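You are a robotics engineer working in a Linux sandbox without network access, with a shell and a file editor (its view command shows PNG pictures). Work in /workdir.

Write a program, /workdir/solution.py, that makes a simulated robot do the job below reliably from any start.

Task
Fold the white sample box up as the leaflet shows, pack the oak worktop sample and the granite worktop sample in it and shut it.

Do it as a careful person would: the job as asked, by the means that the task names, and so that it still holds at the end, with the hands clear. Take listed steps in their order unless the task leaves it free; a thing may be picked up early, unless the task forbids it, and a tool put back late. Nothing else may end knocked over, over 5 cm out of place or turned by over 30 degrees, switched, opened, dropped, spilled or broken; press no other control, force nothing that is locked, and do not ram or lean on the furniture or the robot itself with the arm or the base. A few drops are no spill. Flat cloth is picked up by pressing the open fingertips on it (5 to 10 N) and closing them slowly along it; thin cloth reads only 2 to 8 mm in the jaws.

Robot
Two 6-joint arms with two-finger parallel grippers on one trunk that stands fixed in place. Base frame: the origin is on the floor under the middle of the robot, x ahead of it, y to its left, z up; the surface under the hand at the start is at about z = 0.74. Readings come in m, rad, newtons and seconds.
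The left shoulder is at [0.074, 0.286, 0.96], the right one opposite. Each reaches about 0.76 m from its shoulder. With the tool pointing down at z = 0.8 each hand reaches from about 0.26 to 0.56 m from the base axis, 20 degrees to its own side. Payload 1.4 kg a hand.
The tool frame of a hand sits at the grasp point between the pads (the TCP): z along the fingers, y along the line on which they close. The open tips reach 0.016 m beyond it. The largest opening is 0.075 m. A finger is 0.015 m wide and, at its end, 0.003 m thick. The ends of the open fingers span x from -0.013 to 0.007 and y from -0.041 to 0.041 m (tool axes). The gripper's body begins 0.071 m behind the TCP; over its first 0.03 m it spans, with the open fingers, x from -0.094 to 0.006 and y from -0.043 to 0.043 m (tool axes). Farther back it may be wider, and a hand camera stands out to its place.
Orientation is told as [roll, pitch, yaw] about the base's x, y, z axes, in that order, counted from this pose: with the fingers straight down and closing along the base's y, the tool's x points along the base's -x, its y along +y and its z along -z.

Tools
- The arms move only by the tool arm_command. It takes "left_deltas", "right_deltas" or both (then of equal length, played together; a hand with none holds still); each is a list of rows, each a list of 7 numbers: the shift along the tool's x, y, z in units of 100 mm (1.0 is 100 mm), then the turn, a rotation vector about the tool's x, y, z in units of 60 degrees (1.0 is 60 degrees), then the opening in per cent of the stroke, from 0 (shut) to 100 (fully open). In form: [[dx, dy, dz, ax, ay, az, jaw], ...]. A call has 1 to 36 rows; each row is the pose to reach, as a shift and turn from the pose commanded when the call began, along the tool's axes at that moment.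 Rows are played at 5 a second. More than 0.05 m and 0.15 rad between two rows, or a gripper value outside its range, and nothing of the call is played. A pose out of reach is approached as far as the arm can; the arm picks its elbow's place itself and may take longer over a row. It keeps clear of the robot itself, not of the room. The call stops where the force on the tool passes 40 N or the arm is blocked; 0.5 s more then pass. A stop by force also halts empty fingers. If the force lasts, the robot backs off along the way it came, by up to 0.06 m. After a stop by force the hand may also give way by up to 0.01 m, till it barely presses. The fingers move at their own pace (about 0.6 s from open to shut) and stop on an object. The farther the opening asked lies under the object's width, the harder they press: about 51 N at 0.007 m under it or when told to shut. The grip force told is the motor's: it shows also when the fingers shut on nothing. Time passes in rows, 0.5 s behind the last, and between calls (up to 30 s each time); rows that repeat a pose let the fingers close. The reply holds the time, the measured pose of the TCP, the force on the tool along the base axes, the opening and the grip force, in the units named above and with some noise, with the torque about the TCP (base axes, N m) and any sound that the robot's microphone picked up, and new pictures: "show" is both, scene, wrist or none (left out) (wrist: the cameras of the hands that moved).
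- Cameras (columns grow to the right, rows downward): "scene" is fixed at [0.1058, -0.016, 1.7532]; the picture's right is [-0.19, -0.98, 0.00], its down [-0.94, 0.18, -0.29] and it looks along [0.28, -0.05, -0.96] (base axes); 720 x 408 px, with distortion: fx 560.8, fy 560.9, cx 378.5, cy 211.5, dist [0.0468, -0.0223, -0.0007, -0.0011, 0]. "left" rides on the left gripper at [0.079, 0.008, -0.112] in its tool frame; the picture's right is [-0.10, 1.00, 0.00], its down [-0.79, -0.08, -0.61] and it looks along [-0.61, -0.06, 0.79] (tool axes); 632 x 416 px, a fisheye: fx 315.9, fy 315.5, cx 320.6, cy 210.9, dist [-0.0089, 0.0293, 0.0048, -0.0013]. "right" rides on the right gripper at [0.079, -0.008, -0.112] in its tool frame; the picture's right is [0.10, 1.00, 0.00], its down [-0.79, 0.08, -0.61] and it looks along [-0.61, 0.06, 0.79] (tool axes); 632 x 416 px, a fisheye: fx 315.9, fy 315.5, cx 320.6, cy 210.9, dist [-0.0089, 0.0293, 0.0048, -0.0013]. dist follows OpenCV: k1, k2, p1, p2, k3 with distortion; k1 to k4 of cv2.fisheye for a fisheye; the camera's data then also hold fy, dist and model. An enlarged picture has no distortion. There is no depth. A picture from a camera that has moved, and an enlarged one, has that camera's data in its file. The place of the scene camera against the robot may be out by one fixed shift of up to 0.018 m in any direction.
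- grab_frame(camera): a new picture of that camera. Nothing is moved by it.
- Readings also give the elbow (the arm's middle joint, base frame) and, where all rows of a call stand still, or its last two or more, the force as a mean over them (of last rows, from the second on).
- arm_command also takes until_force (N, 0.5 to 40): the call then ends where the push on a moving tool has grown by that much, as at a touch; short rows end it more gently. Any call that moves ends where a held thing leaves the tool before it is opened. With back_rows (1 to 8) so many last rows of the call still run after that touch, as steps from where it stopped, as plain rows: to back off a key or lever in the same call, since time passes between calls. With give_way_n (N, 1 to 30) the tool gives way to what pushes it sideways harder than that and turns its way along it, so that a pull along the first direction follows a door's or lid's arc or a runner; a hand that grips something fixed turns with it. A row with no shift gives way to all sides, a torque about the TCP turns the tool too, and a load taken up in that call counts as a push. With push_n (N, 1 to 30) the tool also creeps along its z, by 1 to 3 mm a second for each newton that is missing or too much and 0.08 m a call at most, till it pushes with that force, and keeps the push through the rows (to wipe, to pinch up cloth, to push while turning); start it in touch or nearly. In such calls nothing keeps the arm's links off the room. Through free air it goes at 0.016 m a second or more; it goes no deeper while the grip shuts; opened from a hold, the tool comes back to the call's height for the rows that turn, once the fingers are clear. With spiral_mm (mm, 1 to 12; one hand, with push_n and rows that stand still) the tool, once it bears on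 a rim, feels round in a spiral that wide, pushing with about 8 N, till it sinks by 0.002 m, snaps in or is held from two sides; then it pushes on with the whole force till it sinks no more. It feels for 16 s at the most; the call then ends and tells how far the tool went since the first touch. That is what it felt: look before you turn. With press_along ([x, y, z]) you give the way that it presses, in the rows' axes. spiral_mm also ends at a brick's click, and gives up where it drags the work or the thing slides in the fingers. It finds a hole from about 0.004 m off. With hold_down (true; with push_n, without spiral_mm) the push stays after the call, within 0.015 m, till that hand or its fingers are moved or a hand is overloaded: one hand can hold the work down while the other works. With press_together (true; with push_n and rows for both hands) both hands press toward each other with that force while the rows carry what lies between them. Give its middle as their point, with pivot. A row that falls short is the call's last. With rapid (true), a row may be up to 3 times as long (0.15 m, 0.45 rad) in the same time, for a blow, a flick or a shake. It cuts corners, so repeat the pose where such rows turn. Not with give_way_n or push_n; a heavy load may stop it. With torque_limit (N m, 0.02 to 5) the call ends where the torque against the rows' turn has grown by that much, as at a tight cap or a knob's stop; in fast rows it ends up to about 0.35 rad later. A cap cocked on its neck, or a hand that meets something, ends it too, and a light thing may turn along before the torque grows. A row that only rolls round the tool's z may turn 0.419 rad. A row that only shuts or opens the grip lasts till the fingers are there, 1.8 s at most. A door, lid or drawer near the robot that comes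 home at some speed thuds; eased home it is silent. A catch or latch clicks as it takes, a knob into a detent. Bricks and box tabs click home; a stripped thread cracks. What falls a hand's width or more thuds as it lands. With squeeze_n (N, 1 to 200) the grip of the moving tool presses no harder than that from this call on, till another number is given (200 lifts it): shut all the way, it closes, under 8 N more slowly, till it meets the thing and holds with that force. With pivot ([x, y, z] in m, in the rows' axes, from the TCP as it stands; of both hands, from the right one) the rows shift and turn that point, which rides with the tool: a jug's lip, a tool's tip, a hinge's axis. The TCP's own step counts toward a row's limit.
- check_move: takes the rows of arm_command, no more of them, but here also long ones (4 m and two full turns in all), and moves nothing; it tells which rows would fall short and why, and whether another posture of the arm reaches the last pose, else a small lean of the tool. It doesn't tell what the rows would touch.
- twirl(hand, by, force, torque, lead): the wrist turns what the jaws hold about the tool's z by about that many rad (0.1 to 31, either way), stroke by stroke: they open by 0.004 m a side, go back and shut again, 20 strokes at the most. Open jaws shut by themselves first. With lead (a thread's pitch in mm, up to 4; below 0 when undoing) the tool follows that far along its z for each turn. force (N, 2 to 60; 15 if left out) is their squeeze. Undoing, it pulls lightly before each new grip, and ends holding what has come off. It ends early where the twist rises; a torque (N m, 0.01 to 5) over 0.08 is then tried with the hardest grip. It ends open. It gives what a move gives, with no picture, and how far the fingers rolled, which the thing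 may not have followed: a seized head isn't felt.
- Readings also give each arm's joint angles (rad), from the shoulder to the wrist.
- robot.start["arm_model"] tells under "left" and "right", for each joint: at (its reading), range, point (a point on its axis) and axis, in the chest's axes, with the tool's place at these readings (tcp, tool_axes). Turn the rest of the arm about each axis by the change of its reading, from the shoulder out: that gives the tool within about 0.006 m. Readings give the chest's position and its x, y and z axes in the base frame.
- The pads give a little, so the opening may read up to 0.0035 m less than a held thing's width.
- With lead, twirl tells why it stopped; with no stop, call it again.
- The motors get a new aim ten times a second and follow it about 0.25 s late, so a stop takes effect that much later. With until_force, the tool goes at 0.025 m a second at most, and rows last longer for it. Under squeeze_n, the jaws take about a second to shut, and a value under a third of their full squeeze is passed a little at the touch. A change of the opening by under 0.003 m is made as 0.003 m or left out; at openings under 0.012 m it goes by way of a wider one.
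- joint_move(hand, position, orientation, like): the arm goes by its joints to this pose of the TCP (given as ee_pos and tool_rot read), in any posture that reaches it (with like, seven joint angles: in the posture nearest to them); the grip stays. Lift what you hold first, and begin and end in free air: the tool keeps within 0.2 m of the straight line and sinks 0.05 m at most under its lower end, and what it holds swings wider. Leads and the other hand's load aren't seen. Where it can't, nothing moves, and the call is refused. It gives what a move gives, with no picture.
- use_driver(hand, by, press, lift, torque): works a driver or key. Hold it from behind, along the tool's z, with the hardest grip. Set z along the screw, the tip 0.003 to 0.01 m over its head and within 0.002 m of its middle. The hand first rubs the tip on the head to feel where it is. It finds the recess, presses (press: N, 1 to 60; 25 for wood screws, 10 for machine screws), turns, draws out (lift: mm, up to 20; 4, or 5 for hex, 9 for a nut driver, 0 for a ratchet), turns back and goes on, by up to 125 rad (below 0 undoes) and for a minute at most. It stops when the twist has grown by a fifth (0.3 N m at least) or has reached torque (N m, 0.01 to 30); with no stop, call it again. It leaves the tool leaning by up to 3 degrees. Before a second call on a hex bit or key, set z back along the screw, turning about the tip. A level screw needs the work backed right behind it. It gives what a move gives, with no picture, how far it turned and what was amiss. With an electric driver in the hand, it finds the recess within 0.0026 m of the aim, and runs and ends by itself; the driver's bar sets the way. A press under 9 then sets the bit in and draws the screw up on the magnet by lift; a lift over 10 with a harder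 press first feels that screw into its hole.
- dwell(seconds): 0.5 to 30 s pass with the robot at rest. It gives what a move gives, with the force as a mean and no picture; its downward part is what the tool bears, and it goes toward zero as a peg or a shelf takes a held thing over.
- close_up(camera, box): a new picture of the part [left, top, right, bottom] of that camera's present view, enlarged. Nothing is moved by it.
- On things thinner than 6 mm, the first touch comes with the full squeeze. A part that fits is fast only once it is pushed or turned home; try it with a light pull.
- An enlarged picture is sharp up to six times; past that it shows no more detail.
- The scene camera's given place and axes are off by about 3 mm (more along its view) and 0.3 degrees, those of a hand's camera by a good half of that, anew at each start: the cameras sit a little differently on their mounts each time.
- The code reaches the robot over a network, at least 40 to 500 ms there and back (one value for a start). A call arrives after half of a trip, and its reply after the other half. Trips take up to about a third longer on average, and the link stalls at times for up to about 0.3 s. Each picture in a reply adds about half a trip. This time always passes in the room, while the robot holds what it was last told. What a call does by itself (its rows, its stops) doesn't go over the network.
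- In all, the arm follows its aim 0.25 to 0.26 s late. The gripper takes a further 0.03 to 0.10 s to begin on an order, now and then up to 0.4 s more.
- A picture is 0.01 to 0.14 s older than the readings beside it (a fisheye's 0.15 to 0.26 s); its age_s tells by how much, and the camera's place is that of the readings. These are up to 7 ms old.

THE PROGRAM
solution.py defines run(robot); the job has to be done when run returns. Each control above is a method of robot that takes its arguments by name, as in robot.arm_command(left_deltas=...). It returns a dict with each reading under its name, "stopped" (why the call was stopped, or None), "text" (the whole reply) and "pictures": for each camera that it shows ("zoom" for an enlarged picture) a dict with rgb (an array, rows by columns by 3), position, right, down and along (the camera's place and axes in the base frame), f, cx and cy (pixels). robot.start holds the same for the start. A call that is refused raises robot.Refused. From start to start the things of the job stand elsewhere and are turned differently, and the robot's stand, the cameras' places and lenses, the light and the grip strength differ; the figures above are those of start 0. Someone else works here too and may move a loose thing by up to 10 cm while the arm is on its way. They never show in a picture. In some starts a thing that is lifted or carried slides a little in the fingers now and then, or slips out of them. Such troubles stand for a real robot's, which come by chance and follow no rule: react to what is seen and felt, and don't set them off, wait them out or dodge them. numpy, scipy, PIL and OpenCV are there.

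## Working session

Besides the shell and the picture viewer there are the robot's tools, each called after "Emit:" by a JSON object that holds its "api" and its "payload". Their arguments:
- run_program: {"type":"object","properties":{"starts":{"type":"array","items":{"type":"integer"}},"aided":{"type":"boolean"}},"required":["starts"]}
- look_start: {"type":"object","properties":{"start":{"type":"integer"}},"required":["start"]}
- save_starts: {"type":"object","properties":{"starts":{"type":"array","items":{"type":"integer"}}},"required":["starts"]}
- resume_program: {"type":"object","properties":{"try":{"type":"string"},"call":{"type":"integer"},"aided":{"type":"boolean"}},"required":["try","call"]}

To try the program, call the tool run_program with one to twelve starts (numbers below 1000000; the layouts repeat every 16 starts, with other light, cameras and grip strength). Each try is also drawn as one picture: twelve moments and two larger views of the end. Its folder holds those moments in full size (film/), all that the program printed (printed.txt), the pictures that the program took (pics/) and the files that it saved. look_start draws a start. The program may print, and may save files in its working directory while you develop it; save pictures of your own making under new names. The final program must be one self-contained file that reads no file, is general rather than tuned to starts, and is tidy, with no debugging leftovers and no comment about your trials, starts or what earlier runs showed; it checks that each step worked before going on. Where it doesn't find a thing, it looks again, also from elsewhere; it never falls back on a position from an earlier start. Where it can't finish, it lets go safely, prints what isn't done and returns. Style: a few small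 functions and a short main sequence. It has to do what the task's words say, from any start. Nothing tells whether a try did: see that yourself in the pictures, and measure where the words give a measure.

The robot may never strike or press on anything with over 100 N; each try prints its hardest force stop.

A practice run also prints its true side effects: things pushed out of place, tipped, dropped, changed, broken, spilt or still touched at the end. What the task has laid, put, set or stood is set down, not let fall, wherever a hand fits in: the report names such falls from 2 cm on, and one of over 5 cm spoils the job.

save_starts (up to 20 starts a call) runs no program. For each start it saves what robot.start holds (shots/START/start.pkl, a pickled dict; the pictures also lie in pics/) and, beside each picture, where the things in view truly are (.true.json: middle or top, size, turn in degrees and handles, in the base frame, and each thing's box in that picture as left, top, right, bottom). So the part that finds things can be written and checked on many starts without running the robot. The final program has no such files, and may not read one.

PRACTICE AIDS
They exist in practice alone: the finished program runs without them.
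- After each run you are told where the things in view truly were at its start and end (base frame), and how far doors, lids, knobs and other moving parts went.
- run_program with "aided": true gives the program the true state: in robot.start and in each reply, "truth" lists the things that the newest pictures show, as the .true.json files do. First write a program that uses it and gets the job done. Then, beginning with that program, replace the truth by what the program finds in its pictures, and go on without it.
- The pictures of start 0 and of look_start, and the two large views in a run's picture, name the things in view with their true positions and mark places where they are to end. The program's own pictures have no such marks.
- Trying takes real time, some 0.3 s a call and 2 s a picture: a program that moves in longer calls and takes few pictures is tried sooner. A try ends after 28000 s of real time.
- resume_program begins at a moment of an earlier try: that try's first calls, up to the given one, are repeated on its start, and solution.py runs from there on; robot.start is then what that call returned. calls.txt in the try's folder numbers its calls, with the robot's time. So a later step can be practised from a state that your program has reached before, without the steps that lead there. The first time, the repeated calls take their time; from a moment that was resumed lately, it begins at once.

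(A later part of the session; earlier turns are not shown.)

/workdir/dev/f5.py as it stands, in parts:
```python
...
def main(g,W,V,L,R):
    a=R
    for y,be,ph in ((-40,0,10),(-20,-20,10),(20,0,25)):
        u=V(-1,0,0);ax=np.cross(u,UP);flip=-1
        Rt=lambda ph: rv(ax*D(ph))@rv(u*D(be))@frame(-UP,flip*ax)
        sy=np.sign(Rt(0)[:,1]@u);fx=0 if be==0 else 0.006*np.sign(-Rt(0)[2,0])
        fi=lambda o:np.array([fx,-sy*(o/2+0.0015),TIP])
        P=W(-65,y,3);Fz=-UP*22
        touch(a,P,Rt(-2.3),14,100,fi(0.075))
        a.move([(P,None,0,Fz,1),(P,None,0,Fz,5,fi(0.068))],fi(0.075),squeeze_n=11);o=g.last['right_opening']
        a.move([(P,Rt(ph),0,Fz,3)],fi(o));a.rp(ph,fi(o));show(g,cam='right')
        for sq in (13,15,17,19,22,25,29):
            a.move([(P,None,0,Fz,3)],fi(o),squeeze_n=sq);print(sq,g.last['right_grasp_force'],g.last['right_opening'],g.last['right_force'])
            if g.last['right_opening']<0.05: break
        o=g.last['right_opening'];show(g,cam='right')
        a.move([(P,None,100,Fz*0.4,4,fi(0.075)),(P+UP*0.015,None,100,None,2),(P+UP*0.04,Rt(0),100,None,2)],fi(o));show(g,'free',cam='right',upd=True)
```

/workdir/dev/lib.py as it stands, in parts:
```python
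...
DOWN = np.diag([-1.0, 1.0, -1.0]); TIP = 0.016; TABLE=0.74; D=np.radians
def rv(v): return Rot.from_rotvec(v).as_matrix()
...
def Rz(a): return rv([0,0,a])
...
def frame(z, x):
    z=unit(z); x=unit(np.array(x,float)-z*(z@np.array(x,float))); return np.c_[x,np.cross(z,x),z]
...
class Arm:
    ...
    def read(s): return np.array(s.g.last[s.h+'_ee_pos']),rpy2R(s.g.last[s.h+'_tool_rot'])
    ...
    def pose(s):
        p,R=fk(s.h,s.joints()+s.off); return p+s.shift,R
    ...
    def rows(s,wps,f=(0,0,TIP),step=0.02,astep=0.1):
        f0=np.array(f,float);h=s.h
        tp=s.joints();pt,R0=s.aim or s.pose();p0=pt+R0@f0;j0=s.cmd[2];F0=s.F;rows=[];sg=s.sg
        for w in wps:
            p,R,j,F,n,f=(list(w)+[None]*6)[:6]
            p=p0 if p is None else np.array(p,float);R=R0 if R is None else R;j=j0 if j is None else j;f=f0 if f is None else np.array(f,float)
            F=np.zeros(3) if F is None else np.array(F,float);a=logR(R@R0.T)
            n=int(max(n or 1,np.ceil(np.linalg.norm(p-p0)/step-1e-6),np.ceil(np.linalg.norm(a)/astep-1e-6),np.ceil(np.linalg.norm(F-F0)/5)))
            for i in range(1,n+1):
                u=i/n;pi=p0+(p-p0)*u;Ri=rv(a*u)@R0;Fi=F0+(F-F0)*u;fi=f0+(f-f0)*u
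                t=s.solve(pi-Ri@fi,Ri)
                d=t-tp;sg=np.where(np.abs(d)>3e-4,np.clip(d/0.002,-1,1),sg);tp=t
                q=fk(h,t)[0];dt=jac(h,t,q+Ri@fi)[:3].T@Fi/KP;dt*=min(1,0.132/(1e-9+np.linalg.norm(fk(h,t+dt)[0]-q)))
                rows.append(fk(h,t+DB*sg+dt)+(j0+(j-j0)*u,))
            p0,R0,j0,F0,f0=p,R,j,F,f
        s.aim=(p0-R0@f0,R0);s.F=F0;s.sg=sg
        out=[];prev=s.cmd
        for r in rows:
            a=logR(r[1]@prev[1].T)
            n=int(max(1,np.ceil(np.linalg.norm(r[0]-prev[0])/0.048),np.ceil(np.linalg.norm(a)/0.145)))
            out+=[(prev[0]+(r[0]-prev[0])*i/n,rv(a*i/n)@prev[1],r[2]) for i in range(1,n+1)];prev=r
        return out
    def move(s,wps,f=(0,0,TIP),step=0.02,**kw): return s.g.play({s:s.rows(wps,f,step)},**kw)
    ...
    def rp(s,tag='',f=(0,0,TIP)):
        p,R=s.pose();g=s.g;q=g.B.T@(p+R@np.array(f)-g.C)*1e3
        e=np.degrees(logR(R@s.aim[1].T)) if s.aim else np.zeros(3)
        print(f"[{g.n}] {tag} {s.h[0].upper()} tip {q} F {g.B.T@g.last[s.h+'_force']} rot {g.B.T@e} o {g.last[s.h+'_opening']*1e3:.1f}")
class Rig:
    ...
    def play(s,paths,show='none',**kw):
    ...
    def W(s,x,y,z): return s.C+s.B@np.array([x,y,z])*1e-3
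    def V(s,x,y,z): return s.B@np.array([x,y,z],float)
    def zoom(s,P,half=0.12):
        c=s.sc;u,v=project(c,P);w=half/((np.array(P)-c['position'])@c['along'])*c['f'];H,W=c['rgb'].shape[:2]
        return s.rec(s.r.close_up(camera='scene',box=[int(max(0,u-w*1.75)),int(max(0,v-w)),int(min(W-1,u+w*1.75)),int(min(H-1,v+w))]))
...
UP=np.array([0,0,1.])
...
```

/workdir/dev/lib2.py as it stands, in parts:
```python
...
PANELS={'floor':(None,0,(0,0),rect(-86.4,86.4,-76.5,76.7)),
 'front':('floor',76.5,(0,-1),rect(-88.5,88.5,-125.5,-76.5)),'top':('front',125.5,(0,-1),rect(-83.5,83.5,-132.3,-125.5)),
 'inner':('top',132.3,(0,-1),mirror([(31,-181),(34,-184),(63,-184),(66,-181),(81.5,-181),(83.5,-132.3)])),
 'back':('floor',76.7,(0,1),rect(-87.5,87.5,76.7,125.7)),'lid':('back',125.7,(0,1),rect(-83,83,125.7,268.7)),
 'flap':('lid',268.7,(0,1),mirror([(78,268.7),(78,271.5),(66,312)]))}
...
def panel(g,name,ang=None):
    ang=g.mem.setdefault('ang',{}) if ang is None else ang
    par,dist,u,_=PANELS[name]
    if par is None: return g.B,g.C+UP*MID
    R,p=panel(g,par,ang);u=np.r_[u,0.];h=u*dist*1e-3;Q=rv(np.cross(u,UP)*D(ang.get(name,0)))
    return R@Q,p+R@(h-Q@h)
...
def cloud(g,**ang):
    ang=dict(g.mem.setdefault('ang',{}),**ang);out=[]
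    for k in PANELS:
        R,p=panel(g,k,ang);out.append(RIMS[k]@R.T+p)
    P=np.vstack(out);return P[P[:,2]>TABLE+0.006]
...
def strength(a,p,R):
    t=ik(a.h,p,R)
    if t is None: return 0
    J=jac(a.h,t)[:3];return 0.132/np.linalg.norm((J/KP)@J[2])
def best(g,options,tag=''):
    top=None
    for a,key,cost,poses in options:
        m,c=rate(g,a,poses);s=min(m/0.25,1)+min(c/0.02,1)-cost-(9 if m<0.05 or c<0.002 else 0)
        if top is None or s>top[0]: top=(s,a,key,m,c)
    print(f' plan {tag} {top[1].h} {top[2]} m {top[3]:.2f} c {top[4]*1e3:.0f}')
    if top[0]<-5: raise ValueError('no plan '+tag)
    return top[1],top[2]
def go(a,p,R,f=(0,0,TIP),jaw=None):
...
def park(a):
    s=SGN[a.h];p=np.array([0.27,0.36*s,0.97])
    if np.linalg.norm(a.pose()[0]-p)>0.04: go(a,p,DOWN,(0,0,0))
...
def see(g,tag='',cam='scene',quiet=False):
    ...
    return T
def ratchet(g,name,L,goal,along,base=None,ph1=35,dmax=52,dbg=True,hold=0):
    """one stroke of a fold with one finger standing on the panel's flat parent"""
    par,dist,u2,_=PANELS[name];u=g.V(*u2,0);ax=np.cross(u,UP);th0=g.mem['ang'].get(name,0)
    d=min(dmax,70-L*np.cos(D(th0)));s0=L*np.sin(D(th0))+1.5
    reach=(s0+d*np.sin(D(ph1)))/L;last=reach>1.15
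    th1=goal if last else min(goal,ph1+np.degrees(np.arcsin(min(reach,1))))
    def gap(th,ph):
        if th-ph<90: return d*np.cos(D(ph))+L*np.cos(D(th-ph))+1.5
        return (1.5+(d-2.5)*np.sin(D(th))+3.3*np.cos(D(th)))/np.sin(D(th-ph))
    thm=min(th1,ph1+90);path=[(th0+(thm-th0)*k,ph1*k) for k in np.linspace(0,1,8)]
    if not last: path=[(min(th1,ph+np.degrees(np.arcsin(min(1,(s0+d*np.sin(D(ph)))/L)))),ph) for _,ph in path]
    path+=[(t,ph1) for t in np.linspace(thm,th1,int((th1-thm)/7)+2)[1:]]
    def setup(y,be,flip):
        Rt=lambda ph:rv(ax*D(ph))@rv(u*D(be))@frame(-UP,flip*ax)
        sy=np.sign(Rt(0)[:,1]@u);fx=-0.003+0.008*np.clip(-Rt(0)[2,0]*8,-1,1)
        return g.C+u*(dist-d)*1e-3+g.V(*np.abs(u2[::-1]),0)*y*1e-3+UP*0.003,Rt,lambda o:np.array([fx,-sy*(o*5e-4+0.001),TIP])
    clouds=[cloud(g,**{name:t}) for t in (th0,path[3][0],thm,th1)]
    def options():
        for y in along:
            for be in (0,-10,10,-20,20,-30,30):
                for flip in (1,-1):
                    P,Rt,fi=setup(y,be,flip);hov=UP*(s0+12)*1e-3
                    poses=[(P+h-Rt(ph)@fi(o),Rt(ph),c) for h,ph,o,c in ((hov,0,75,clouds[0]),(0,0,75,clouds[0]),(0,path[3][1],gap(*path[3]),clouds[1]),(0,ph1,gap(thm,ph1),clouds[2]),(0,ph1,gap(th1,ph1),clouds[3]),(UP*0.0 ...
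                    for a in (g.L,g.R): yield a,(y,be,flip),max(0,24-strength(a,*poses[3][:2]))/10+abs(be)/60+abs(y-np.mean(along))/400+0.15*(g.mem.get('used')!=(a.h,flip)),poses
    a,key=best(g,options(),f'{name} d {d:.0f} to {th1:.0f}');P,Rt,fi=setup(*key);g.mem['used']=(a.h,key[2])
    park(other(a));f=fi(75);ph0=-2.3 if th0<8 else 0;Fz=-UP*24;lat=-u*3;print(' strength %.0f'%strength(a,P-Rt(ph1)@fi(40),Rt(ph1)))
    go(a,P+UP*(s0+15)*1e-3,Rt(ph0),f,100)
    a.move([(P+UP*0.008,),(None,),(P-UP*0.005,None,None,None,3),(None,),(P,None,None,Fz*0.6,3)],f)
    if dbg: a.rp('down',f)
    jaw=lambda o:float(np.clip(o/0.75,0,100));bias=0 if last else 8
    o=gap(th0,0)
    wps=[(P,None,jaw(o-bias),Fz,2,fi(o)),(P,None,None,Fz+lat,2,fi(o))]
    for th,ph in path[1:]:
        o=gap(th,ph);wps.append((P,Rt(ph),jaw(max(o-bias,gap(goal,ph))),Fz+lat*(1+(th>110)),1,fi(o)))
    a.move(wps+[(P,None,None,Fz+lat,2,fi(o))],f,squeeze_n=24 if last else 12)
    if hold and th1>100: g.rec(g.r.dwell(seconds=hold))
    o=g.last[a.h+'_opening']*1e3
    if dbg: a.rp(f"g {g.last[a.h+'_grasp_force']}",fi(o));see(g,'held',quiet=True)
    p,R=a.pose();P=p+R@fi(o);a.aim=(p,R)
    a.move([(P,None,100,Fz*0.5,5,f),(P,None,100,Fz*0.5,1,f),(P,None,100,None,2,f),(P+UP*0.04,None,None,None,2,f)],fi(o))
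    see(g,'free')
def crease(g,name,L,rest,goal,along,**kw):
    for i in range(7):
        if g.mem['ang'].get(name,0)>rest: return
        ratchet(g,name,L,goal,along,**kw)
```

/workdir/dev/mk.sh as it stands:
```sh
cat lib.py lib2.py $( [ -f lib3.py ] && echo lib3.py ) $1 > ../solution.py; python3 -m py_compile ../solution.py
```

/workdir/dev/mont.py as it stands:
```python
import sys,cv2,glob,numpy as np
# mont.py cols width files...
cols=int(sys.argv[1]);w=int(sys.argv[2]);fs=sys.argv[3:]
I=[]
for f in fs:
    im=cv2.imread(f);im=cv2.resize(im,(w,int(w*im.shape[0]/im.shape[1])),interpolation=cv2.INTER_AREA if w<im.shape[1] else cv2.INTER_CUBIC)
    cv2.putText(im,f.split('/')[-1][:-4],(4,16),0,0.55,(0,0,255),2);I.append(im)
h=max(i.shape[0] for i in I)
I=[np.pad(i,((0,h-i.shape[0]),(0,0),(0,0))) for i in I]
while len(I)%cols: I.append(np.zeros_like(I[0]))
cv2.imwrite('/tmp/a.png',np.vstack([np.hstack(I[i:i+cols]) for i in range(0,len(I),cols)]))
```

Emit:
{"api": "resume_program", "payload": {"try": "032_start8", "call": 88, "aided": true}}

```text
start 8: the program ran to its end; ended at 219 s after 43 calls; force stops 0; side effects: none; picture: runs/035_start8/film.png
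truly, at the start (base frame, m): white sample box middle [0.435, -0.031, 0.741], turned 4.0 degrees; oak worktop sample middle [0.518, 0.355, 0.75], turned 154.0 degrees; white sample box inside top [0.435, -0.03, 0.743], turned 4.0 degrees; granite worktop sample middle [0.533, -0.407, 0.75], turned 36.0 degrees; white sample box left lid wing middle [0.321, 0.162, 0.741], turned to 0.0 degrees (shut 90.0, open 0.0); white sample box left front ear middle [0.331, -0.141, 0.741], turned to -0.0 degrees (shut 90.0, open 0.0); white sample box lid middle [0.421, 0.165, 0.741], turned to 0.0 degrees (shut 90.0, open 0.0); white sample box lid flap middle [0.415, 0.257, 0.741], turned to 0.0 degrees (shut 90.0, open 0.0); white sample box inner wall middle [0.446, -0.188, 0.741], turned to 0.0 degrees (shut 90.0, open 0.0); white sample box wall top middle [0.444, -0.16, 0.741], turned to -0.0 degrees (shut 90.0, open 0.0); white sample box left back ear middle [0.317, 0.061, 0.741], turned to 0.0 degrees (shut 90.0, open 0.0); white sample box back wall middle [0.428, 0.07, 0.741], turned to -0.0 degrees (shut 90.0, open 0.0); white sample box front wall middle [0.442, -0.132, 0.741], turned to -0.0 degrees (shut 90.0, open 0.0); white sample box left side middle [0.324, -0.039, 0.741], turned to 0.0 degrees (shut 90.0, open 0.0); white sample box right lid wing middle [0.521, 0.176, 0.741], turned to 0.0 degrees (shut 90.0, open 0.0); white sample box right back ear middle [0.539, 0.077, 0.741], turned to 0.0 degrees (shut 90.0, open 0.0)
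truly, at the end (base frame, m): white sample box middle [0.433, -0.036, 0.741], turned 4.0 degrees; oak worktop sample middle [0.518, 0.355, 0.75], turned 154.0 degrees; white sample box inside top [0.433, -0.034, 0.743], turned 4.0 degrees; granite worktop sample middle [0.533, -0.407, 0.75], turned 36.0 degrees; white sample box right back ear middle [0.537, 0.073, 0.743], turned to 1.3 degrees (shut 90.0, open 0.0); white sample box right side middle [0.544, -0.028, 0.743], turned to 2.8 degrees (shut 90.0, open 0.0); white sample box back wall middle [0.426, 0.065, 0.742], turned to 0.0 degrees (shut 90.0, open 0.0); white sample box right lid wing middle [0.52, 0.171, 0.742], turned to 0.1 degrees (shut 90.0, open 0.0); leaflet middle [0.683, -0.026, 0.873], turned -88.0 degrees; white sample box right front ear middle [0.551, -0.13, 0.743], turned to 0.2 degrees (shut 90.0, open 0.0); white sample box lid middle [0.419, 0.161, 0.742], turned to -0.0 degrees (shut 90.0, open 0.0); white sample box left back ear middle [0.334, 0.058, 0.765], turned to -6.4 degrees (shut 90.0, open 0.0); white sample box left side middle [0.344, -0.042, 0.766], turned to 83.5 degrees (shut 90.0, open 0.0); white sample box front wall middle [0.44, -0.137, 0.742], turned to 0.2 degrees (shut 90.0, open 0.0); white sample box wall top middle [0.442, -0.164, 0.742], turned to -0.0 degrees (shut 90.0, open 0.0); white sample box inner wall middle [0.444, -0.192, 0.742], turned to -0.0 degrees (shut 90.0, open 0.0)
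truly, parts that move: white sample box left lid wing turns from 90 (shut) to 0 (open) degrees: 0 at the start, 0 to 0 on the way, 0 at the end; white sample box left front ear turns from 90 (shut) to 0 (open) degrees: -0 at the start, -6.4 to -0 on the way, -6.4 at the end; white sample box lid turns from 90 (shut) to 0 (open) degrees: 0 at the start, -0.2 to 0 on the way, -0 at the end; white sample box lid flap turns from 90 (shut) to 0 (open) degrees: 0 at the start, 0 to 0 on the way, 0 at the end; white sample box inner wall turns from 90 (shut) to 0 (open) degrees: 0 at the start, 0 to 0 on the way, -0 at the end; white sample box wall top turns from 90 (shut) to 0 (open) degrees: -0 at the start, -0 to -0 on the way, -0 at the end; white sample box left back ear turns from 90 (shut) to 0 (open) degrees: 0 at the start, -6.4 to 0 on the way, -6.4 at the end; white sample box back wall turns from 90 (shut) to 0 (open) degrees: -0 at the start, -0 to 0.2 on the way, 0 at the end
ngth 15
[96] down L tip [59.5 57.6  5.9] F [ 0.7 -1.7 16.2] rot [ 2.4  0.7 -0.7] o 74.2
STOPPED stopped in row 15 (left hand): the arm was blocked (hand on something outside); the commanded pose is now the measured one []
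[97] g 0.0 L tip [72.2 52.1  9. ] F [ 0.8 -0.7  1.4] rot [0. 0. 0.] o 56.6
[98] held moved [ 1.  -0.1  1. ] 0 
[100] free moved [-1.   0.1  1. ] 0 
 plan rs d 20 to 53 left (50, -30, -1) m 0.24 c 16
 strength 15
[102] down L tip [59.9 57.2  5.6] F [-0.1 -1.1 16.2] rot [ 2.3  0.4 -1.2] o 74.5
STOPPED stopped in row 15 (left hand): the arm was blocked (hand on something outside); the commanded pose is now the measured one []
[103] g 0.1 L tip [71.8 51.5  9.1] F [ 0.5 -0.7  0.8] rot [0. 0. 0.] o 58.2
[104] held moved [ 1.  -0.1  1. ] 0 
[106] free moved [-0.9  1.1  1. ] 0 
 plan rs d 20 to 53 left (50, -30, -1) m 0.25 c 17
 strength 15
[108] down L tip [58.2 57.   6.2] F [-0.7 -0.2 15.7] rot [ 2.7  1.1 -1.2] o 74.3
STOPPED stopped in row 15 (left hand): the arm was blocked (hand on something outside); the commanded pose is now the measured one []
[109] g 0.0 L tip [69.8 52.7  7.7] F [ 0.8 -0.1  0.8] rot [0. 0. 0.] o 57.1
[110] held moved [ 1.  -0.1  1. ] 0 
[112] free moved [0. 0. 1.] 0 
 plan rs d 20 to 53 left (50, -30, -1) m 0.25 c 17
 strength 15
[114] down L tip [59.5 56.4  5.5] F [-5.7  1.9 15.6] rot [ 1.8  0.7 -1.2] o 74.5
STOPPED stopped in row 15 (left hand): the arm was blocked (hand on something outside); the commanded pose is now the measured one []
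[115] g 0.1 L tip [71.2 51.5  7.8] F [1.  0.  0.4] rot [0. 0. 0.] o 57.0
[116] held moved [0. 0. 1.] 0 
[118] free moved [-0.9  1.1  1. ] 0 
 plan rs d 20 to 53 left (50, -30, -1) m 0.26 c 18
 strength 15
[120] down L tip [59.1 56.8  5.6] F [ 1.4 -0.8 16.2] rot [ 1.8  0.6 -0.9] o 74.3
STOPPED stopped in row 15 (left hand): the arm was blocked (hand on something outside); the commanded pose is now the measured one []
[121] g 0.0 L tip [69.3 53.6  7.1] F [ 0.5 -0.3  0.6] rot [0. 0. 0.] o 56.8
[122] held moved [-0.1 -1.   1. ] 0 
[124] free moved [-1.   0.1  1. ] 0 
 plan rs d 20 to 53 left (50, -30, -1) m 0.26 c 19
 strength 15
[126] down L tip [59.7 56.2  5.5] F [-3.9  0.4 14.4] rot [ 2.   0.5 -1.1] o 74.1
STOPPED stopped in row 15 (left hand): the arm was blocked (hand on something outside); the commanded pose is now the measured one []
[127] g 0.1 L tip [71.6 50.5  8.8] F [ 1.1 -0.6  2. ] rot [0. 0. 0.] o 58.4
[128] held moved [ 1.  -0.1  1. ] 0 
[130] free moved [-1.   0.1  1. ] 0
```

```bash
cd /workdir/dev; python3 - <<'EOF'
s=open('lib.py').read()
s=s.replace("min(1,0.132/","min(1,0.185/")
open('lib.py','w').write(s)
s=open('lib2.py').read()
s=s.replace("return 0.132/","return 0.185/")
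i=s.index("    a.move(wps+[(P,None,None,Fz+lat,2");j=s.index("    see(g,'free')")
s=s[:i]+"""    wps+=[(P,None,None,Fz+lat,hold if th1>100 else 2,fi(o)),(P,None,100,Fz*0.6,4,f),(P,None,100,Fz*0.3,2,f),(P,None,100,None,2,f),(P+UP*0.04,None,None,None,2,f)]
    rows=a.rows(wps,f);print(' rows',len(rows))
    g.play({a:rows},squeeze_n=24 if last else 12)
"""+s[j:]
s=s.replace("dbg=True,hold=0","dbg=True,hold=3").replace("lat=-u*3;print(' strength %.0f'%strength(a,P-Rt(ph1)@fi(40),Rt(ph1)))","lat=-u*2").replace("Fz=-UP*24","Fz=-UP*22").replace("max(0,24-strength","max(0,22-strength")
s=s.replace("    for i in range(7):","    for i in range(6):")
open('lib2.py','w').write(s)
EOF
cat > g1.py <<'EOF'
FROM=('032_start8',88)
def main(g,W,V,L,R):
    crease(g,'rs',50,82,145,(-50,-25,0,25,50),hold=6)
    g.zoom(g.C,0.14)
EOF
sh mk.sh g1.py
```

```text
(no output)
```

Emit:
{"api": "resume_program", "payload": {"try": "032_start8", "call": 88, "aided": true}}

```text
start 8: the program ran to its end; ended at 205 s after 26 calls; force stops 0; side effects: none; picture: runs/036_start8/film.png
truly, at the start (base frame, m): white sample box middle [0.435, -0.031, 0.741], turned 4.0 degrees; oak worktop sample middle [0.518, 0.355, 0.75], turned 154.0 degrees; white sample box inside top [0.435, -0.03, 0.743], turned 4.0 degrees; granite worktop sample middle [0.533, -0.407, 0.75], turned 36.0 degrees; white sample box left lid wing middle [0.321, 0.162, 0.741], turned to 0.0 degrees (shut 90.0, open 0.0); white sample box left front ear middle [0.331, -0.141, 0.741], turned to -0.0 degrees (shut 90.0, open 0.0); white sample box lid middle [0.421, 0.165, 0.741], turned to 0.0 degrees (shut 90.0, open 0.0); white sample box lid flap middle [0.415, 0.257, 0.741], turned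 to 0.0 degrees (shut 90.0, open 0.0); white sample box inner wall middle [0.446, -0.188, 0.741], turned to 0.0 degrees (shut 90.0, open 0.0); white sample box wall top middle [0.444, -0.16, 0.741], turned to -0.0 degrees (shut 90.0, open 0.0); white sample box left back ear middle [0.317, 0.061, 0.741], turned to 0.0 degrees (shut 90.0, open 0.0); white sample box back wall middle [0.428, 0.07, 0.741], turned to -0.0 degrees (shut 90.0, open 0.0); white sample box front wall middle [0.442, -0.132, 0.741], turned to -0.0 degrees (shut 90.0, open 0.0); white sample box left side middle [0.324, -0.039, 0.741], turned to 0.0 degrees (shut 90.0, open 0.0); white sample box right lid wing middle [0.521, 0.176, 0.741], turned to 0.0 degrees (shut 90.0, open 0.0); white sample box right back ear middle [0.539, 0.077, 0.741], turned to 0.0 degrees (shut 90.0, open 0.0)
truly, at the end (base frame, m): white sample box middle [0.441, -0.038, 0.741], turned 5.0 degrees; oak worktop sample middle [0.518, 0.355, 0.75], turned 154.0 degrees; white sample box inside top [0.44, -0.037, 0.743], turned 5.0 degrees; granite worktop sample middle [0.533, -0.407, 0.75], turned 36.0 degrees; white sample box right side middle [0.532, -0.031, 0.766], turned to 78.1 degrees (shut 90.0, open 0.0); white sample box right front ear middle [0.54, -0.133, 0.766], turned to 0.4 degrees (shut 90.0, open 0.0); white sample box front wall middle [0.449, -0.139, 0.742], turned to 0.1 degrees (shut 90.0, open 0.0); white sample box wall top middle [0.451, -0.167, 0.742], turned to -0.0 degrees (shut 90.0, open 0.0); white sample box inner wall middle [0.453, -0.194, 0.742], turned to -0.0 degrees (shut 90.0, open 0.0); white sample box right back ear middle [0.523, 0.069, 0.765], turned to 0.4 degrees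 (shut 90.0, open 0.0); white sample box left side middle [0.352, -0.046, 0.766], turned to 83.6 degrees (shut 90.0, open 0.0); white sample box left front ear middle [0.357, -0.148, 0.766], turned to -6.4 degrees (shut 90.0, open 0.0); white sample box back wall middle [0.432, 0.063, 0.742], turned to 0.0 degrees (shut 90.0, open 0.0); leaflet middle [0.683, -0.026, 0.873], turned -88.0 degrees; white sample box left back ear middle [0.34, 0.054, 0.765], turned to -6.4 degrees (shut 90.0, open 0.0); white sample box right lid wing middle [0.525, 0.17, 0.742], turned to 0.1 degrees (shut 90.0, open 0.0)
truly, parts that move: white sample box left lid wing turns from 90 (shut) to 0 (open) degrees: 0 at the start, 0 to 0 on the way, 0 at the end; white sample box left front ear turns from 90 (shut) to 0 (open) degrees: -0 at the start, -6.4 to -0 on the way, -6.4 at the end; white sample box lid turns from 90 (shut) to 0 (open) degrees: 0 at the start, -0.2 to 0 on the way, -0 at the end; white sample box lid flap turns from 90 (shut) to 0 (open) degrees: 0 at the start, 0 to 0 on the way, 0 at the end; white sample box inner wall turns from 90 (shut) to 0 (open) degrees: 0 at the start, 0 to 0 on the way, -0 at the end; white sample box wall top turns from 90 (shut) to 0 (open) degrees: -0 at the start, -0 to -0 on the way, -0 at the end; white sample box left back ear turns from 90 (shut) to 0 (open) degrees: 0 at the start, -6.4 to 0 on the way, -6.4 at the end; white sample box back wall turns from 90 (shut) to 0 (open) degrees: -0 at the start, -0 to 0.1 on the way, 0 at the end
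 plan rs d 20 to 50 left (50, -30, -1) m 0.24 c 15
[90] down L tip [67.  52.1  2.8] F [ 5.  -2.5 11.2] rot [ 0.9 -0.9 -0.3] o 75.0
 rows 25
[92] free moved [ 2.  -0.1  1. ] 0 rs=6
 plan rs d 20 to 57 left (50, -30, -1) m 0.23 c 14
[94] down L tip [66.5 53.7  2.6] F [-0.2 -1.4 13.1] rot [ 1.  -0.5 -0.4] o 74.8
 rows 25
[96] free moved [ 2.  -0.1  1. ] 1 rs=25
 plan rs d 25 to 82 left (50, -30, -1) m 0.25 c 18
[98] down L tip [61.7 52.9  2.6] F [-2.6  0.7  9.9] rot [0.6 0.1 0.3] o 75.0
 rows 24
[100] free moved [-1.   0.1  1. ] 0 rs=38
 plan rs d 31 to 122 left (50, -30, -1) m 0.27 c 25
[102] down L tip [55.2 52.7  2.9] F [ 4.5 -3.5 10.7] rot [0.4 0.  0.3] o 74.6
 rows 28
[104] free moved [ 1.  -0.1  1. ] 0 rs=66
 plan rs d 49 to 145 right (-50, 0, -1) m 0.23 c 25
[107] down R tip [ 36.  -50.4  -0. ] F [-4.6 -0.3 11.4] rot [-0.7  0.  -0.2] o 75.0
 rows 30
[109] free moved [0. 0. 1.] 0 rs=74 rfe=1 rbe=1
 plan rs d 52 to 145 right (-50, 0, -1) m 0.23 c 28
[111] down R tip [ 33.3 -51.6   0.4] F [ 2.5  1.5 11. ] rot [-0.6  0.2 -0.1] o 75.0
 rows 30
[113] free moved [0. 0. 1.] 0 rs=78
```

```bash
cd /workdir/dev; cat > lib3.py <<'EOF'

def hold(a,spots,force,away):
    """press the blank down with both fingertips, leaning towards `away`"""
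    g=a.g;pts=cloud(g);az=np.arctan2(away[1],away[0])
    def setup(i,turn,be,flip):
        w=Rz(az+D(turn))[:,0];R=frame(-UP*np.cos(D(be))-w*np.sin(D(be)),flip*w)
        return g.W(*spots[i]),R,np.array([-0.003+0.008*np.clip(-R[2,0]*8,-1,1),0,TIP])
    def options():
        for i in range(len(spots)):
            for turn in (0,-30,30,-60,60):
                for be in (0,10,20):
                    for flip in (1,-1):
                        P,R,f=setup(i,turn,be,flip)
                        yield a,(i,turn,be,flip),abs(turn)/300+abs(be-15)/100+max(0,force*1.5-strength(a,P-R@f,R))/10+i*0.02,[(P+UP*h-R@f,R,pts) for h in (0,0.07)]
    _,key=best(g,options(),'hold');P,R,f=setup(*key);force=min(force,0.62*strength(a,P-R@f,R))
    go(a,P+UP*0.07,R,f,45)
    a.move([(P+UP*0.008,),(None,),(P-UP*0.005,None,None,None,3),(None,),(P,None,None,-UP*force,3)],f)
def unhold(a,dz=0.08):
    p,R=a.pose();a.aim=(p,R);a.move([(p,None,None,None,4),(p,),(p+UP*dz,)],(0,0,0))
def grip_pose(g,name,ang,spot,into,be,flip):
    R,p=panel(g,name,dict(g.mem['ang'],**ang));z=Rz(D(be))@np.r_[into,0.]
    return R@np.r_[spot,0]*1e-3+p,R@frame(z,flip*np.cross(z,UP))
def plan_grip(g,arms,name,path,spots,into,betas=(0,-15,15,-30,30),back=0.045,bias=lambda be,flip:0):
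    clouds=[cloud(g,**k) for k in path]
    def options():
        for spot in spots:
            for be in betas:
                for flip in (1,-1):
                    P=[grip_pose(g,name,k,spot,into,be,flip)+(c,) for k,c in zip(path,clouds)]
                    P+=[(p-R[:,2]*back,R,c) for p,R,c in (P[0],P[-1])]
                    for a in arms: yield a,(spot,be,flip),abs(be)/60+bias(be,flip),P
    a,(spot,be,flip)=best(g,options(),name)
    return a,lambda **ang:grip_pose(g,name,ang,spot,into,be,flip)
def take(a,p,R,jaw=40,back=0.045,squeeze=200):
    O=(0,0,0);hi=p-R[:,2]*back
    if R[2,2]>-0.8: go(a,hi+UP*0.04,R,O,jaw)
    else: go(a,hi,R,O,jaw)
    a.move([(hi,),(p,R,None,None,3),(None,),(None,None,0),(None,None,0,None,3)],O,squeeze_n=squeeze)
def ear(g,a,name,goal=130):
    _,dist,u,_=PANELS[name];s=-1 if name[0]=='l' else 1;th0=g.mem['ang'].get(name,0);rest=0.6*(goal-10)
    path=[{name:t} for t in (*np.linspace(th0,goal,6),rest)]
    _,G=plan_grip(g,[a],name,path,[(s*126,u[1]*(dist+38))],(-s,0))
    take(a,*G(**{name:th0}));O=(0,0,0)
    a.move([G(**{name:t}) for t in np.linspace(th0,goal,12)[1:]]+[(None,)],O);a.rp('ear',O);see(g,'held',quiet=True)
    p,R=G(**{name:rest})
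    a.move([G(**{name:t}) for t in np.linspace(goal,rest,5)[1:]]+[(None,None,30),(None,None,30,None,2),(p-R[:,2]*0.05,)],O)
    see(g,'free')
EOF
cat > g1.py <<'EOF'
FROM=('036_start8',113)
def main(g,W,V,L,R):
    go(R,W(0,-130,130),DOWN,jaw=40)
    hold(L,[(0,150,3),(-40,150,3),(-40,100,3)],20,V(0,1,0))
    ear(g,R,'lfe');ear(g,R,'rfe');unhold(L)
    g.zoom(W(0,-50,0),0.12)
EOF
sh mk.sh g1.py
```

```text
(no output)
```

Emit:
{"api": "resume_program", "payload": {"try": "036_start8", "call": 113, "aided": true}}

```text
start 8: the program ran to its end; ended at 236 s after 9 calls; force stops 0; side effects: sample box lid is still touched; picture: runs/037_start8/film.png
truly, at the start (base frame, m): white sample box middle [0.435, -0.031, 0.741], turned 4.0 degrees; oak worktop sample middle [0.518, 0.355, 0.75], turned 154.0 degrees; white sample box inside top [0.435, -0.03, 0.743], turned 4.0 degrees; granite worktop sample middle [0.533, -0.407, 0.75], turned 36.0 degrees; white sample box left lid wing middle [0.321, 0.162, 0.741], turned to 0.0 degrees (shut 90.0, open 0.0); white sample box left front ear middle [0.331, -0.141, 0.741], turned to -0.0 degrees (shut 90.0, open 0.0); white sample box lid middle [0.421, 0.165, 0.741], turned to 0.0 degrees (shut 90.0, open 0.0); white sample box lid flap middle [0.415, 0.257, 0.741], turned to 0.0 degrees (shut 90.0, open 0.0); white sample box inner wall middle [0.446, -0.188, 0.741], turned to 0.0 degrees (shut 90.0, open 0.0); white sample box wall top middle [0.444, -0.16, 0.741], turned to -0.0 degrees (shut 90.0, open 0.0); white sample box left back ear middle [0.317, 0.061, 0.741], turned to 0.0 degrees (shut 90.0, open 0.0); white sample box back wall middle [0.428, 0.07, 0.741], turned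 to -0.0 degrees (shut 90.0, open 0.0); white sample box front wall middle [0.442, -0.132, 0.741], turned to -0.0 degrees (shut 90.0, open 0.0); white sample box left side middle [0.324, -0.039, 0.741], turned to 0.0 degrees (shut 90.0, open 0.0); white sample box right lid wing middle [0.521, 0.176, 0.741], turned to 0.0 degrees (shut 90.0, open 0.0); white sample box right back ear middle [0.539, 0.077, 0.741], turned to 0.0 degrees (shut 90.0, open 0.0)
truly, at the end (base frame, m): white sample box middle [0.441, -0.038, 0.741], turned 5.0 degrees; oak worktop sample middle [0.518, 0.355, 0.75], turned 154.0 degrees; white sample box inside top [0.44, -0.037, 0.743], turned 5.0 degrees; granite worktop sample middle [0.533, -0.407, 0.75], turned 36.0 degrees; white sample box lid middle [0.425, 0.158, 0.741], turned to 0.1 degrees (shut 90.0, open 0.0); white sample box back wall middle [0.432, 0.062, 0.741], turned to -0.1 degrees (shut 90.0, open 0.0); white sample box left front ear middle [0.385, -0.129, 0.769], turned to 65.3 degrees (shut 90.0, open 0.0); white sample box left back ear middle [0.34, 0.054, 0.765], turned to -6.4 degrees (shut 90.0, open 0.0); white sample box front wall middle [0.449, -0.139, 0.742], turned to 1.1 degrees (shut 90.0, open 0.0); white sample box right back ear middle [0.524, 0.069, 0.765], turned to 0.4 degrees (shut 90.0, open 0.0); white sample box wall top middle [0.451, -0.167, 0.742], turned to -0.0 degrees (shut 90.0, open 0.0); white sample box left lid wing middle [0.324, 0.153, 0.742], turned to 0.1 degrees (shut 90.0, open 0.0); white sample box right lid wing middle [0.525, 0.169, 0.742], turned to 0.1 degrees (shut 90.0, open 0.0); white sample box left side middle [0.351, -0.046, 0.766], turned to 83.0 degrees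 (shut 90.0, open 0.0); white sample box inner wall middle [0.453, -0.195, 0.743], turned to -0.0 degrees (shut 90.0, open 0.0); white sample box lid flap middle [0.417, 0.249, 0.741], turned to 0.0 degrees (shut 90.0, open 0.0)
truly, parts that move: white sample box left lid wing turns from 90 (shut) to 0 (open) degrees: 0 at the start, 0 to 0.1 on the way, 0.1 at the end; white sample box left front ear turns from 90 (shut) to 0 (open) degrees: -0 at the start, -6.5 to 124.1 on the way, 65.3 at the end; white sample box lid turns from 90 (shut) to 0 (open) degrees: 0 at the start, -0.2 to 3.3 on the way, 0.1 at the end; white sample box lid flap turns from 90 (shut) to 0 (open) degrees: 0 at the start, 0 to 0 on the way, 0 at the end; white sample box inner wall turns from 90 (shut) to 0 (open) degrees: 0 at the start, 0 to 0 on the way, -0 at the end; white sample box wall top turns from 90 (shut) to 0 (open) degrees: -0 at the start, -0 to -0 on the way, -0 at the end; white sample box left back ear turns from 90 (shut) to 0 (open) degrees: 0 at the start, -6.4 to 0 on the way, -6.4 at the end; white sample box back wall turns from 90 (shut) to 0 (open) degrees: -0 at the start, -4.4 to 0.1 on the way, -0.1 at the end
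 plan hold left (0, 0, 10, 1) m 0.51 c 51
 plan lfe right ((-126, -111.3), 15, -1) m 0.31 c 46
[119] ear R tip [-61.2 -51.3  47.4] F [5.  2.  3.5] rot [ 1.6  0.7 -4.9] o 2.1
[120] held moved [0. 0. 3.] 0 tilt 1 lfe=124 back=-4 lid=3
[122] free moved [0. 0. 1.] 0 lfe=65
 plan rfe right ((126, -111.3), 0, 1) m -9.00 c -9000
Traceback (most recent call last):
  File "solution.py", line 450, in plan_grip
    a,(spot,be,flip)=best(g,options(),name)
                     ~~~~^^^^^^^^^^^^^^^^^^
  File "solution.py", line 348, in best
    if top[0]<-5: raise ValueError('no plan '+tag)
                  ^^^^^^^^^^^^^^^^^^^^^^^^^^^^^^^^
ValueError: no plan rfe
```

```bash
cd /workdir/dev; python3 - <<'EOF'
s=open('lib3.py').read()
i=s.index("def ear(")
s=s[:i]+'''def ear(g,a,name,goal=138):
    side,dist,u,_=PANELS[name];s=-1 if name[0]=='l' else 1;th0=g.mem['ang'].get(name,0);rest=0.6*(goal-15)
    path=[{name:t,side:89} for t in (*np.linspace(th0,goal,6),rest)]
    _,G0=plan_grip(g,[a],name,path,[(s*126,u[1]*(dist+38))],(-s,0));G=lambda t:G0(**{name:t,side:89})
    take(a,*G(th0),jaw=50);O=(0,0,0)
    a.move([G(t) for t in np.linspace(th0,goal,12)[1:]]+[(None,None,None,None,3)],O)
    p,R=G(rest)
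    a.move([G(t) for t in np.linspace(goal,rest,5)[1:]]+[(None,None,36),(None,None,36,None,2),(p-R[:,2]*0.05,)],O)
    see(g,'free')
'''
open('lib3.py','w').write(s)
s=open('lib2.py').read()
s=s.replace("th0=g.mem['ang'].get(name,0)\n","th0=angle(g,name)\n").replace("cloud(g,**{name:t}) for t in (th0,path","cloud(g,**bend(name,t)) for t in (th0,path").replace("if g.mem['ang'].get(name,0)>rest","if angle(g,name)>rest")
s=s.replace("def ratchet(","""def bend(name,t): return {'top':t/2,'inner':t/2} if name=='top' else {name:t}
def angle(g,name): return sum(g.mem['ang'].get(k,0) for k in bend(name,0))
def ratchet(""")
s=s.replace(";print(' rows',len(rows))","").replace("dbg=True","dbg=False")
open('lib2.py','w').write(s)
EOF
cat > g1.py <<'EOF'
FROM=('037_start8',122)
def main(g,W,V,L,R):
    ear(g,R,'rfe');unhold(L)
    g.zoom(W(0,-70,0),0.1)
    for i in range(4):
        ratchet(g,'top',55,160,(-15,0,15),dmax=42)
    g.zoom(W(0,-70,0),0.1)
EOF
sh mk.sh g1.py
```

```text
(no output)
```

Emit:
{"api": "resume_program", "payload": {"try": "037_start8", "call": 122, "aided": true}}

```text
start 8: the program ran to its end; ended at 304 s after 25 calls; force stops 0; side effects: none; picture: runs/038_start8/film.png
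truly, at the start (base frame, m): white sample box middle [0.435, -0.031, 0.741], turned 4.0 degrees; oak worktop sample middle [0.518, 0.355, 0.75], turned 154.0 degrees; white sample box inside top [0.435, -0.03, 0.743], turned 4.0 degrees; granite worktop sample middle [0.533, -0.407, 0.75], turned 36.0 degrees; white sample box left lid wing middle [0.321, 0.162, 0.741], turned to 0.0 degrees (shut 90.0, open 0.0); white sample box left front ear middle [0.331, -0.141, 0.741], turned to -0.0 degrees (shut 90.0, open 0.0); white sample box lid middle [0.421, 0.165, 0.741], turned to 0.0 degrees (shut 90.0, open 0.0); white sample box lid flap middle [0.415, 0.257, 0.741], turned to 0.0 degrees (shut 90.0, open 0.0); white sample box inner wall middle [0.446, -0.188, 0.741], turned to 0.0 degrees (shut 90.0, open 0.0); white sample box wall top middle [0.444, -0.16, 0.741], turned to -0.0 degrees (shut 90.0, open 0.0); white sample box left back ear middle [0.317, 0.061, 0.741], turned to 0.0 degrees (shut 90.0, open 0.0); white sample box back wall middle [0.428, 0.07, 0.741], turned to -0.0 degrees (shut 90.0, open 0.0); white sample box front wall middle [0.442, -0.132, 0.741], turned to -0.0 degrees (shut 90.0, open 0.0); white sample box left side middle [0.324, -0.039, 0.741], turned to 0.0 degrees (shut 90.0, open 0.0); white sample box right lid wing middle [0.521, 0.176, 0.741], turned to 0.0 degrees (shut 90.0, open 0.0); white sample box right back ear middle [0.539, 0.077, 0.741], turned to 0.0 degrees (shut 90.0, open 0.0)
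truly, at the end (base frame, m): white sample box middle [0.446, -0.034, 0.742], turned 4.0 degrees; oak worktop sample middle [0.518, 0.355, 0.75], turned 154.0 degrees; white sample box inside top [0.445, -0.033, 0.743], turned 4.0 degrees; granite worktop sample middle [0.533, -0.407, 0.75], turned 36.0 degrees; white sample box inner wall middle [0.458, -0.188, 0.753], turned to 11.7 degrees (shut 90.0, open 0.0); white sample box wall top middle [0.456, -0.163, 0.742], turned to 12.8 degrees (shut 90.0, open 0.0); white sample box front wall middle [0.453, -0.135, 0.741], turned to -0.0 degrees (shut 90.0, open 0.0); white sample box right front ear middle [0.516, -0.111, 0.771], turned to 72.1 degrees (shut 90.0, open 0.0); white sample box left front ear middle [0.389, -0.125, 0.769], turned to 64.7 degrees (shut 90.0, open 0.0); white sample box right side middle [0.537, -0.027, 0.766], turned to 78.4 degrees (shut 90.0, open 0.0); white sample box left side middle [0.356, -0.041, 0.766], turned to 82.9 degrees (shut 90.0, open 0.0); white sample box back wall middle [0.438, 0.067, 0.742], turned to -0.0 degrees (shut 90.0, open 0.0); leaflet middle [0.683, -0.026, 0.873], turned -88.0 degrees; white sample box right back ear middle [0.529, 0.073, 0.766], turned to 0.3 degrees (shut 90.0, open 0.0); white sample box left back ear middle [0.345, 0.059, 0.765], turned to -6.5 degrees (shut 90.0, open 0.0); white sample box lid flap middle [0.423, 0.253, 0.742], turned to 0.0 degrees (shut 90.0, open 0.0)
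truly, parts that move: white sample box left lid wing turns from 90 (shut) to 0 (open) degrees: 0 at the start, 0 to 0.1 on the way, 0.1 at the end; white sample box left front ear turns from 90 (shut) to 0 (open) degrees: -0 at the start, -6.5 to 124.1 on the way, 64.7 at the end; white sample box lid turns from 90 (shut) to 0 (open) degrees: 0 at the start, 0 to 3.3 on the way, 0 at the end; white sample box lid flap turns from 90 (shut) to 0 (open) degrees: 0 at the start, 0 to 0 on the way, 0 at the end; white sample box inner wall turns from 90 (shut) to 0 (open) degrees: 0 at the start, 0 to 11.7 on the way, 11.7 at the end; white sample box wall top turns from 90 (shut) to 0 (open) degrees: -0 at the start, -0 to 12.8 on the way, 12.8 at the end; white sample box left back ear turns from 90 (shut) to 0 (open) degrees: 0 at the start, -6.5 to 0 on the way, -6.5 at the end; white sample box back wall turns from 90 (shut) to 0 (open) degrees: -0 at the start, -4.4 to -0 on the way, -0 at the end
 plan rfe right ((126, -111.3), -15, -1) m 0.23 c 17
[127] free moved [0. 0. 1.] 0 rfe=72
 plan top d 15 to 46 right (-15, 0, 1) m 0.22 c 21
[134] free moved [-0.2 -2.   2. ] 0 inner=3 top=8
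 plan top d 16 to 58 right (-15, 0, 1) m 0.23 c 21
[138] free moved [-0.1 -1.   2. ] 0 inner=8 top=11
 plan top d 18 to 67 right (-15, 0, 1) m 0.23 c 21
[142] free moved [0.1 1.  2. ] 0 inner=11 top=12
 plan top d 19 to 73 right (0, 10, 1) m 0.39 c 22
[146] free moved [5.5 5.5 2. ] -1
```

```bash
cd /workdir/dev; ls ../runs/038_start8/pics | tail -12; python3 mont.py 2 640 ../runs/038_start8/pics/*_zoom.png
```

```text
166_zoom.json
166_zoom.png
172_scene.json
172_scene.png
176_scene.json
176_scene.png
180_scene.json
180_scene.png
184_scene.json
184_scene.png
185_zoom.json
185_zoom.png
```

View /tmp/a.png

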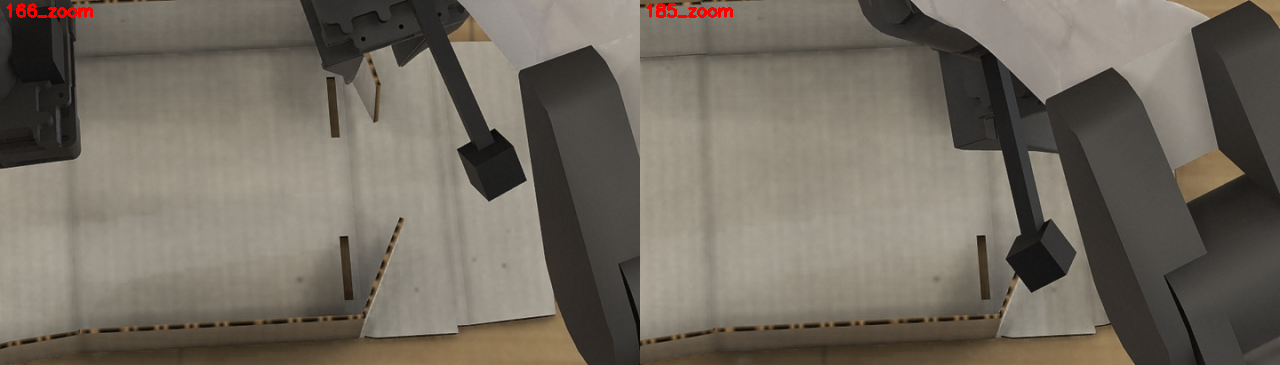

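```bash
cd /workdir/dev; cat >> lib3.py <<'EOF'
def raise_front(g,a):
    t0=max(angle(g,'top'),34);O=(0,0,0)
    key=lambda f:dict(front=f,**bend('top',t0))
    _,G=plan_grip(g,[a],'inner',[key(f) for f in (0,30,60,90)],[(0,-174)],(0,1),betas=(0,-12,12,-25,25))
    p,R=G(**key(0));take(a,p,R,jaw=26,back=0.03);a.rp('got',O)
    Rp,pp=panel(g,'front',key(0));f=R.T@(Rp@[0,-0.1255,0]+pp-p);wps=[]
    def wp(th,F):
        p,R=G(**key(th));return p+R@f,R,None,g.V(0,np.sin(D(th)),np.cos(D(th)))*F
    a.move([wp(th,0.8+th/15) for th in np.linspace(0,90,10)[1:]]+[wp(90,9)+(4,)],f);a.rp('up',f);see(g,'held',quiet=True)
    P,R=wp(46,0)[:2]
    a.move([wp(th,(th-46)/8) for th in np.linspace(90,46,6)[1:]]+[(None,None,45),(None,None,45,None,2),(P-R[:,2]*0.05,)],f)
    see(g,'free')
def roll_over(g,a,dbg=True):
    u=g.V(0,1,0);H=g.W(0,-76.5,1.4);X=lambda q:H+(u*q[0]+UP*q[1])*1e-3
    dr=lambda t:np.array([-np.cos(D(t)),np.sin(D(t))]);nr=lambda t:dr(t-90);r1,r2=33,29
    lower=lambda f:r1*dr(f)+1.5*nr(f)
    upper=lambda f,t:49*dr(f)+6.8*dr(f+t/2)+r2*dr(f+t)+1.5*nr(f+t)
    jx=lambda tau:np.array([np.cos(D(tau)),np.sin(D(tau))])
    def both(f,t,extra=0):
        c=upper(f,t)-lower(f);n2=0.35*D(0.2*t+6)/(r2+3)*1e3;n1=max(0,(0.42*D(0.4*f+6)*1e3-n2*(r2+3+49*np.cos(D(t))))/r1)+extra
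        return lower(f),np.degrees(np.arctan2(c[1],c[0])),np.linalg.norm(c),-n1*nr(f)-n2*nr(f+t)
    f0,t0=g.mem['ang']['front'],angle(g,'top');q,tau,o,F=both(66,72)
    path=[(upper(f0,t0)-o*jx(tau)-[15,0],tau,o,F*0)]
    path+=[(upper(f0+(66-f0)*k,t0+(72-t0)*k)-o*jx(tau),tau,o,F*k) for k in (0,0.25,0.5,0.75,1)]
    path+=[both(66+24*k,72+18*k,2*k) for k in (0.25,0.5,0.75,1)]
    path+=[(np.array([-1.5,z]),tau,o,np.array([8,-fz])) for z,tau,o,fz in ((33,20,37,6),(30,10,31,9),(24,3,28,12),(16,0,27,14),(8,0,26,14))]
    def setup(be,flip):
        def pose(q,tau,o,F):
            j=u*np.cos(D(tau))+UP*np.sin(D(tau));R=rv(j*D(be))@frame(u*np.sin(D(tau))-UP*np.cos(D(tau)),flip*g.V(1,0,0))
            return X(q),R,o/0.75,u*F[0]+UP*F[1],1,np.array([-0.003,-np.sign(R[:,1]@j)*o*5e-4,TIP])
        return [pose(*k) for k in path]
    pts=cloud(g,front=90,top=90,inner=90)
    _,key=best(g,((a,(be,flip),abs(be)/60,[(w[0]-w[1]@w[5],w[1],pts) for w in setup(be,flip)]) for be in (0,-12,12,-25,25) for flip in (1,-1)),'fork')
    W=setup(*key);print(' fork tilt %.0f o %.0f'%(tau,o))
    go(a,W[0][0]+UP*0.05-u*0.01,W[0][1],W[0][5],W[0][2]);a.move(W[:1],W[0][5])
    for i,j in ((1,6),(6,10),(10,12),(12,15)):
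        a.move(W[i:j]+[W[j-1]],W[i-1][5])
        if dbg: a.rp(f'want {g.B.T@(W[j-1][0]-g.C)*1e3}',W[j-1][5]);see(g,quiet=True)
    P,R,_,F,_,f=W[-1];f0=f*[1,0.35,1]
    r=a.move([(P,R,0,u*6,4,f0),(P,R,0,u*4,3,f0)],f);a.rp('shut',f0);print([l for l in r['text'].split('\n') if 'sound' in l.lower() or 'click' in l]);see(g,quiet=True)
    p,R=a.pose();a.aim=(p,R)
    a.move([(p,R,0,None,3),(p,R,40),(p,R,40,None,2),(p+UP*0.06,)],(0,0,0));see(g,'free')
EOF
cat > g1.py <<'EOF'
FROM=('038_start8',146)
def main(g,W,V,L,R):
    hold(L,[(0,150,3),(-40,150,3),(-40,100,3)],22,V(0,1,0))
    raise_front(g,R);roll_over(g,R)
    park(R);g.zoom(W(0,-70,0),0.1)
EOF
sh mk.sh g1.py
```

```text
(no output)
```

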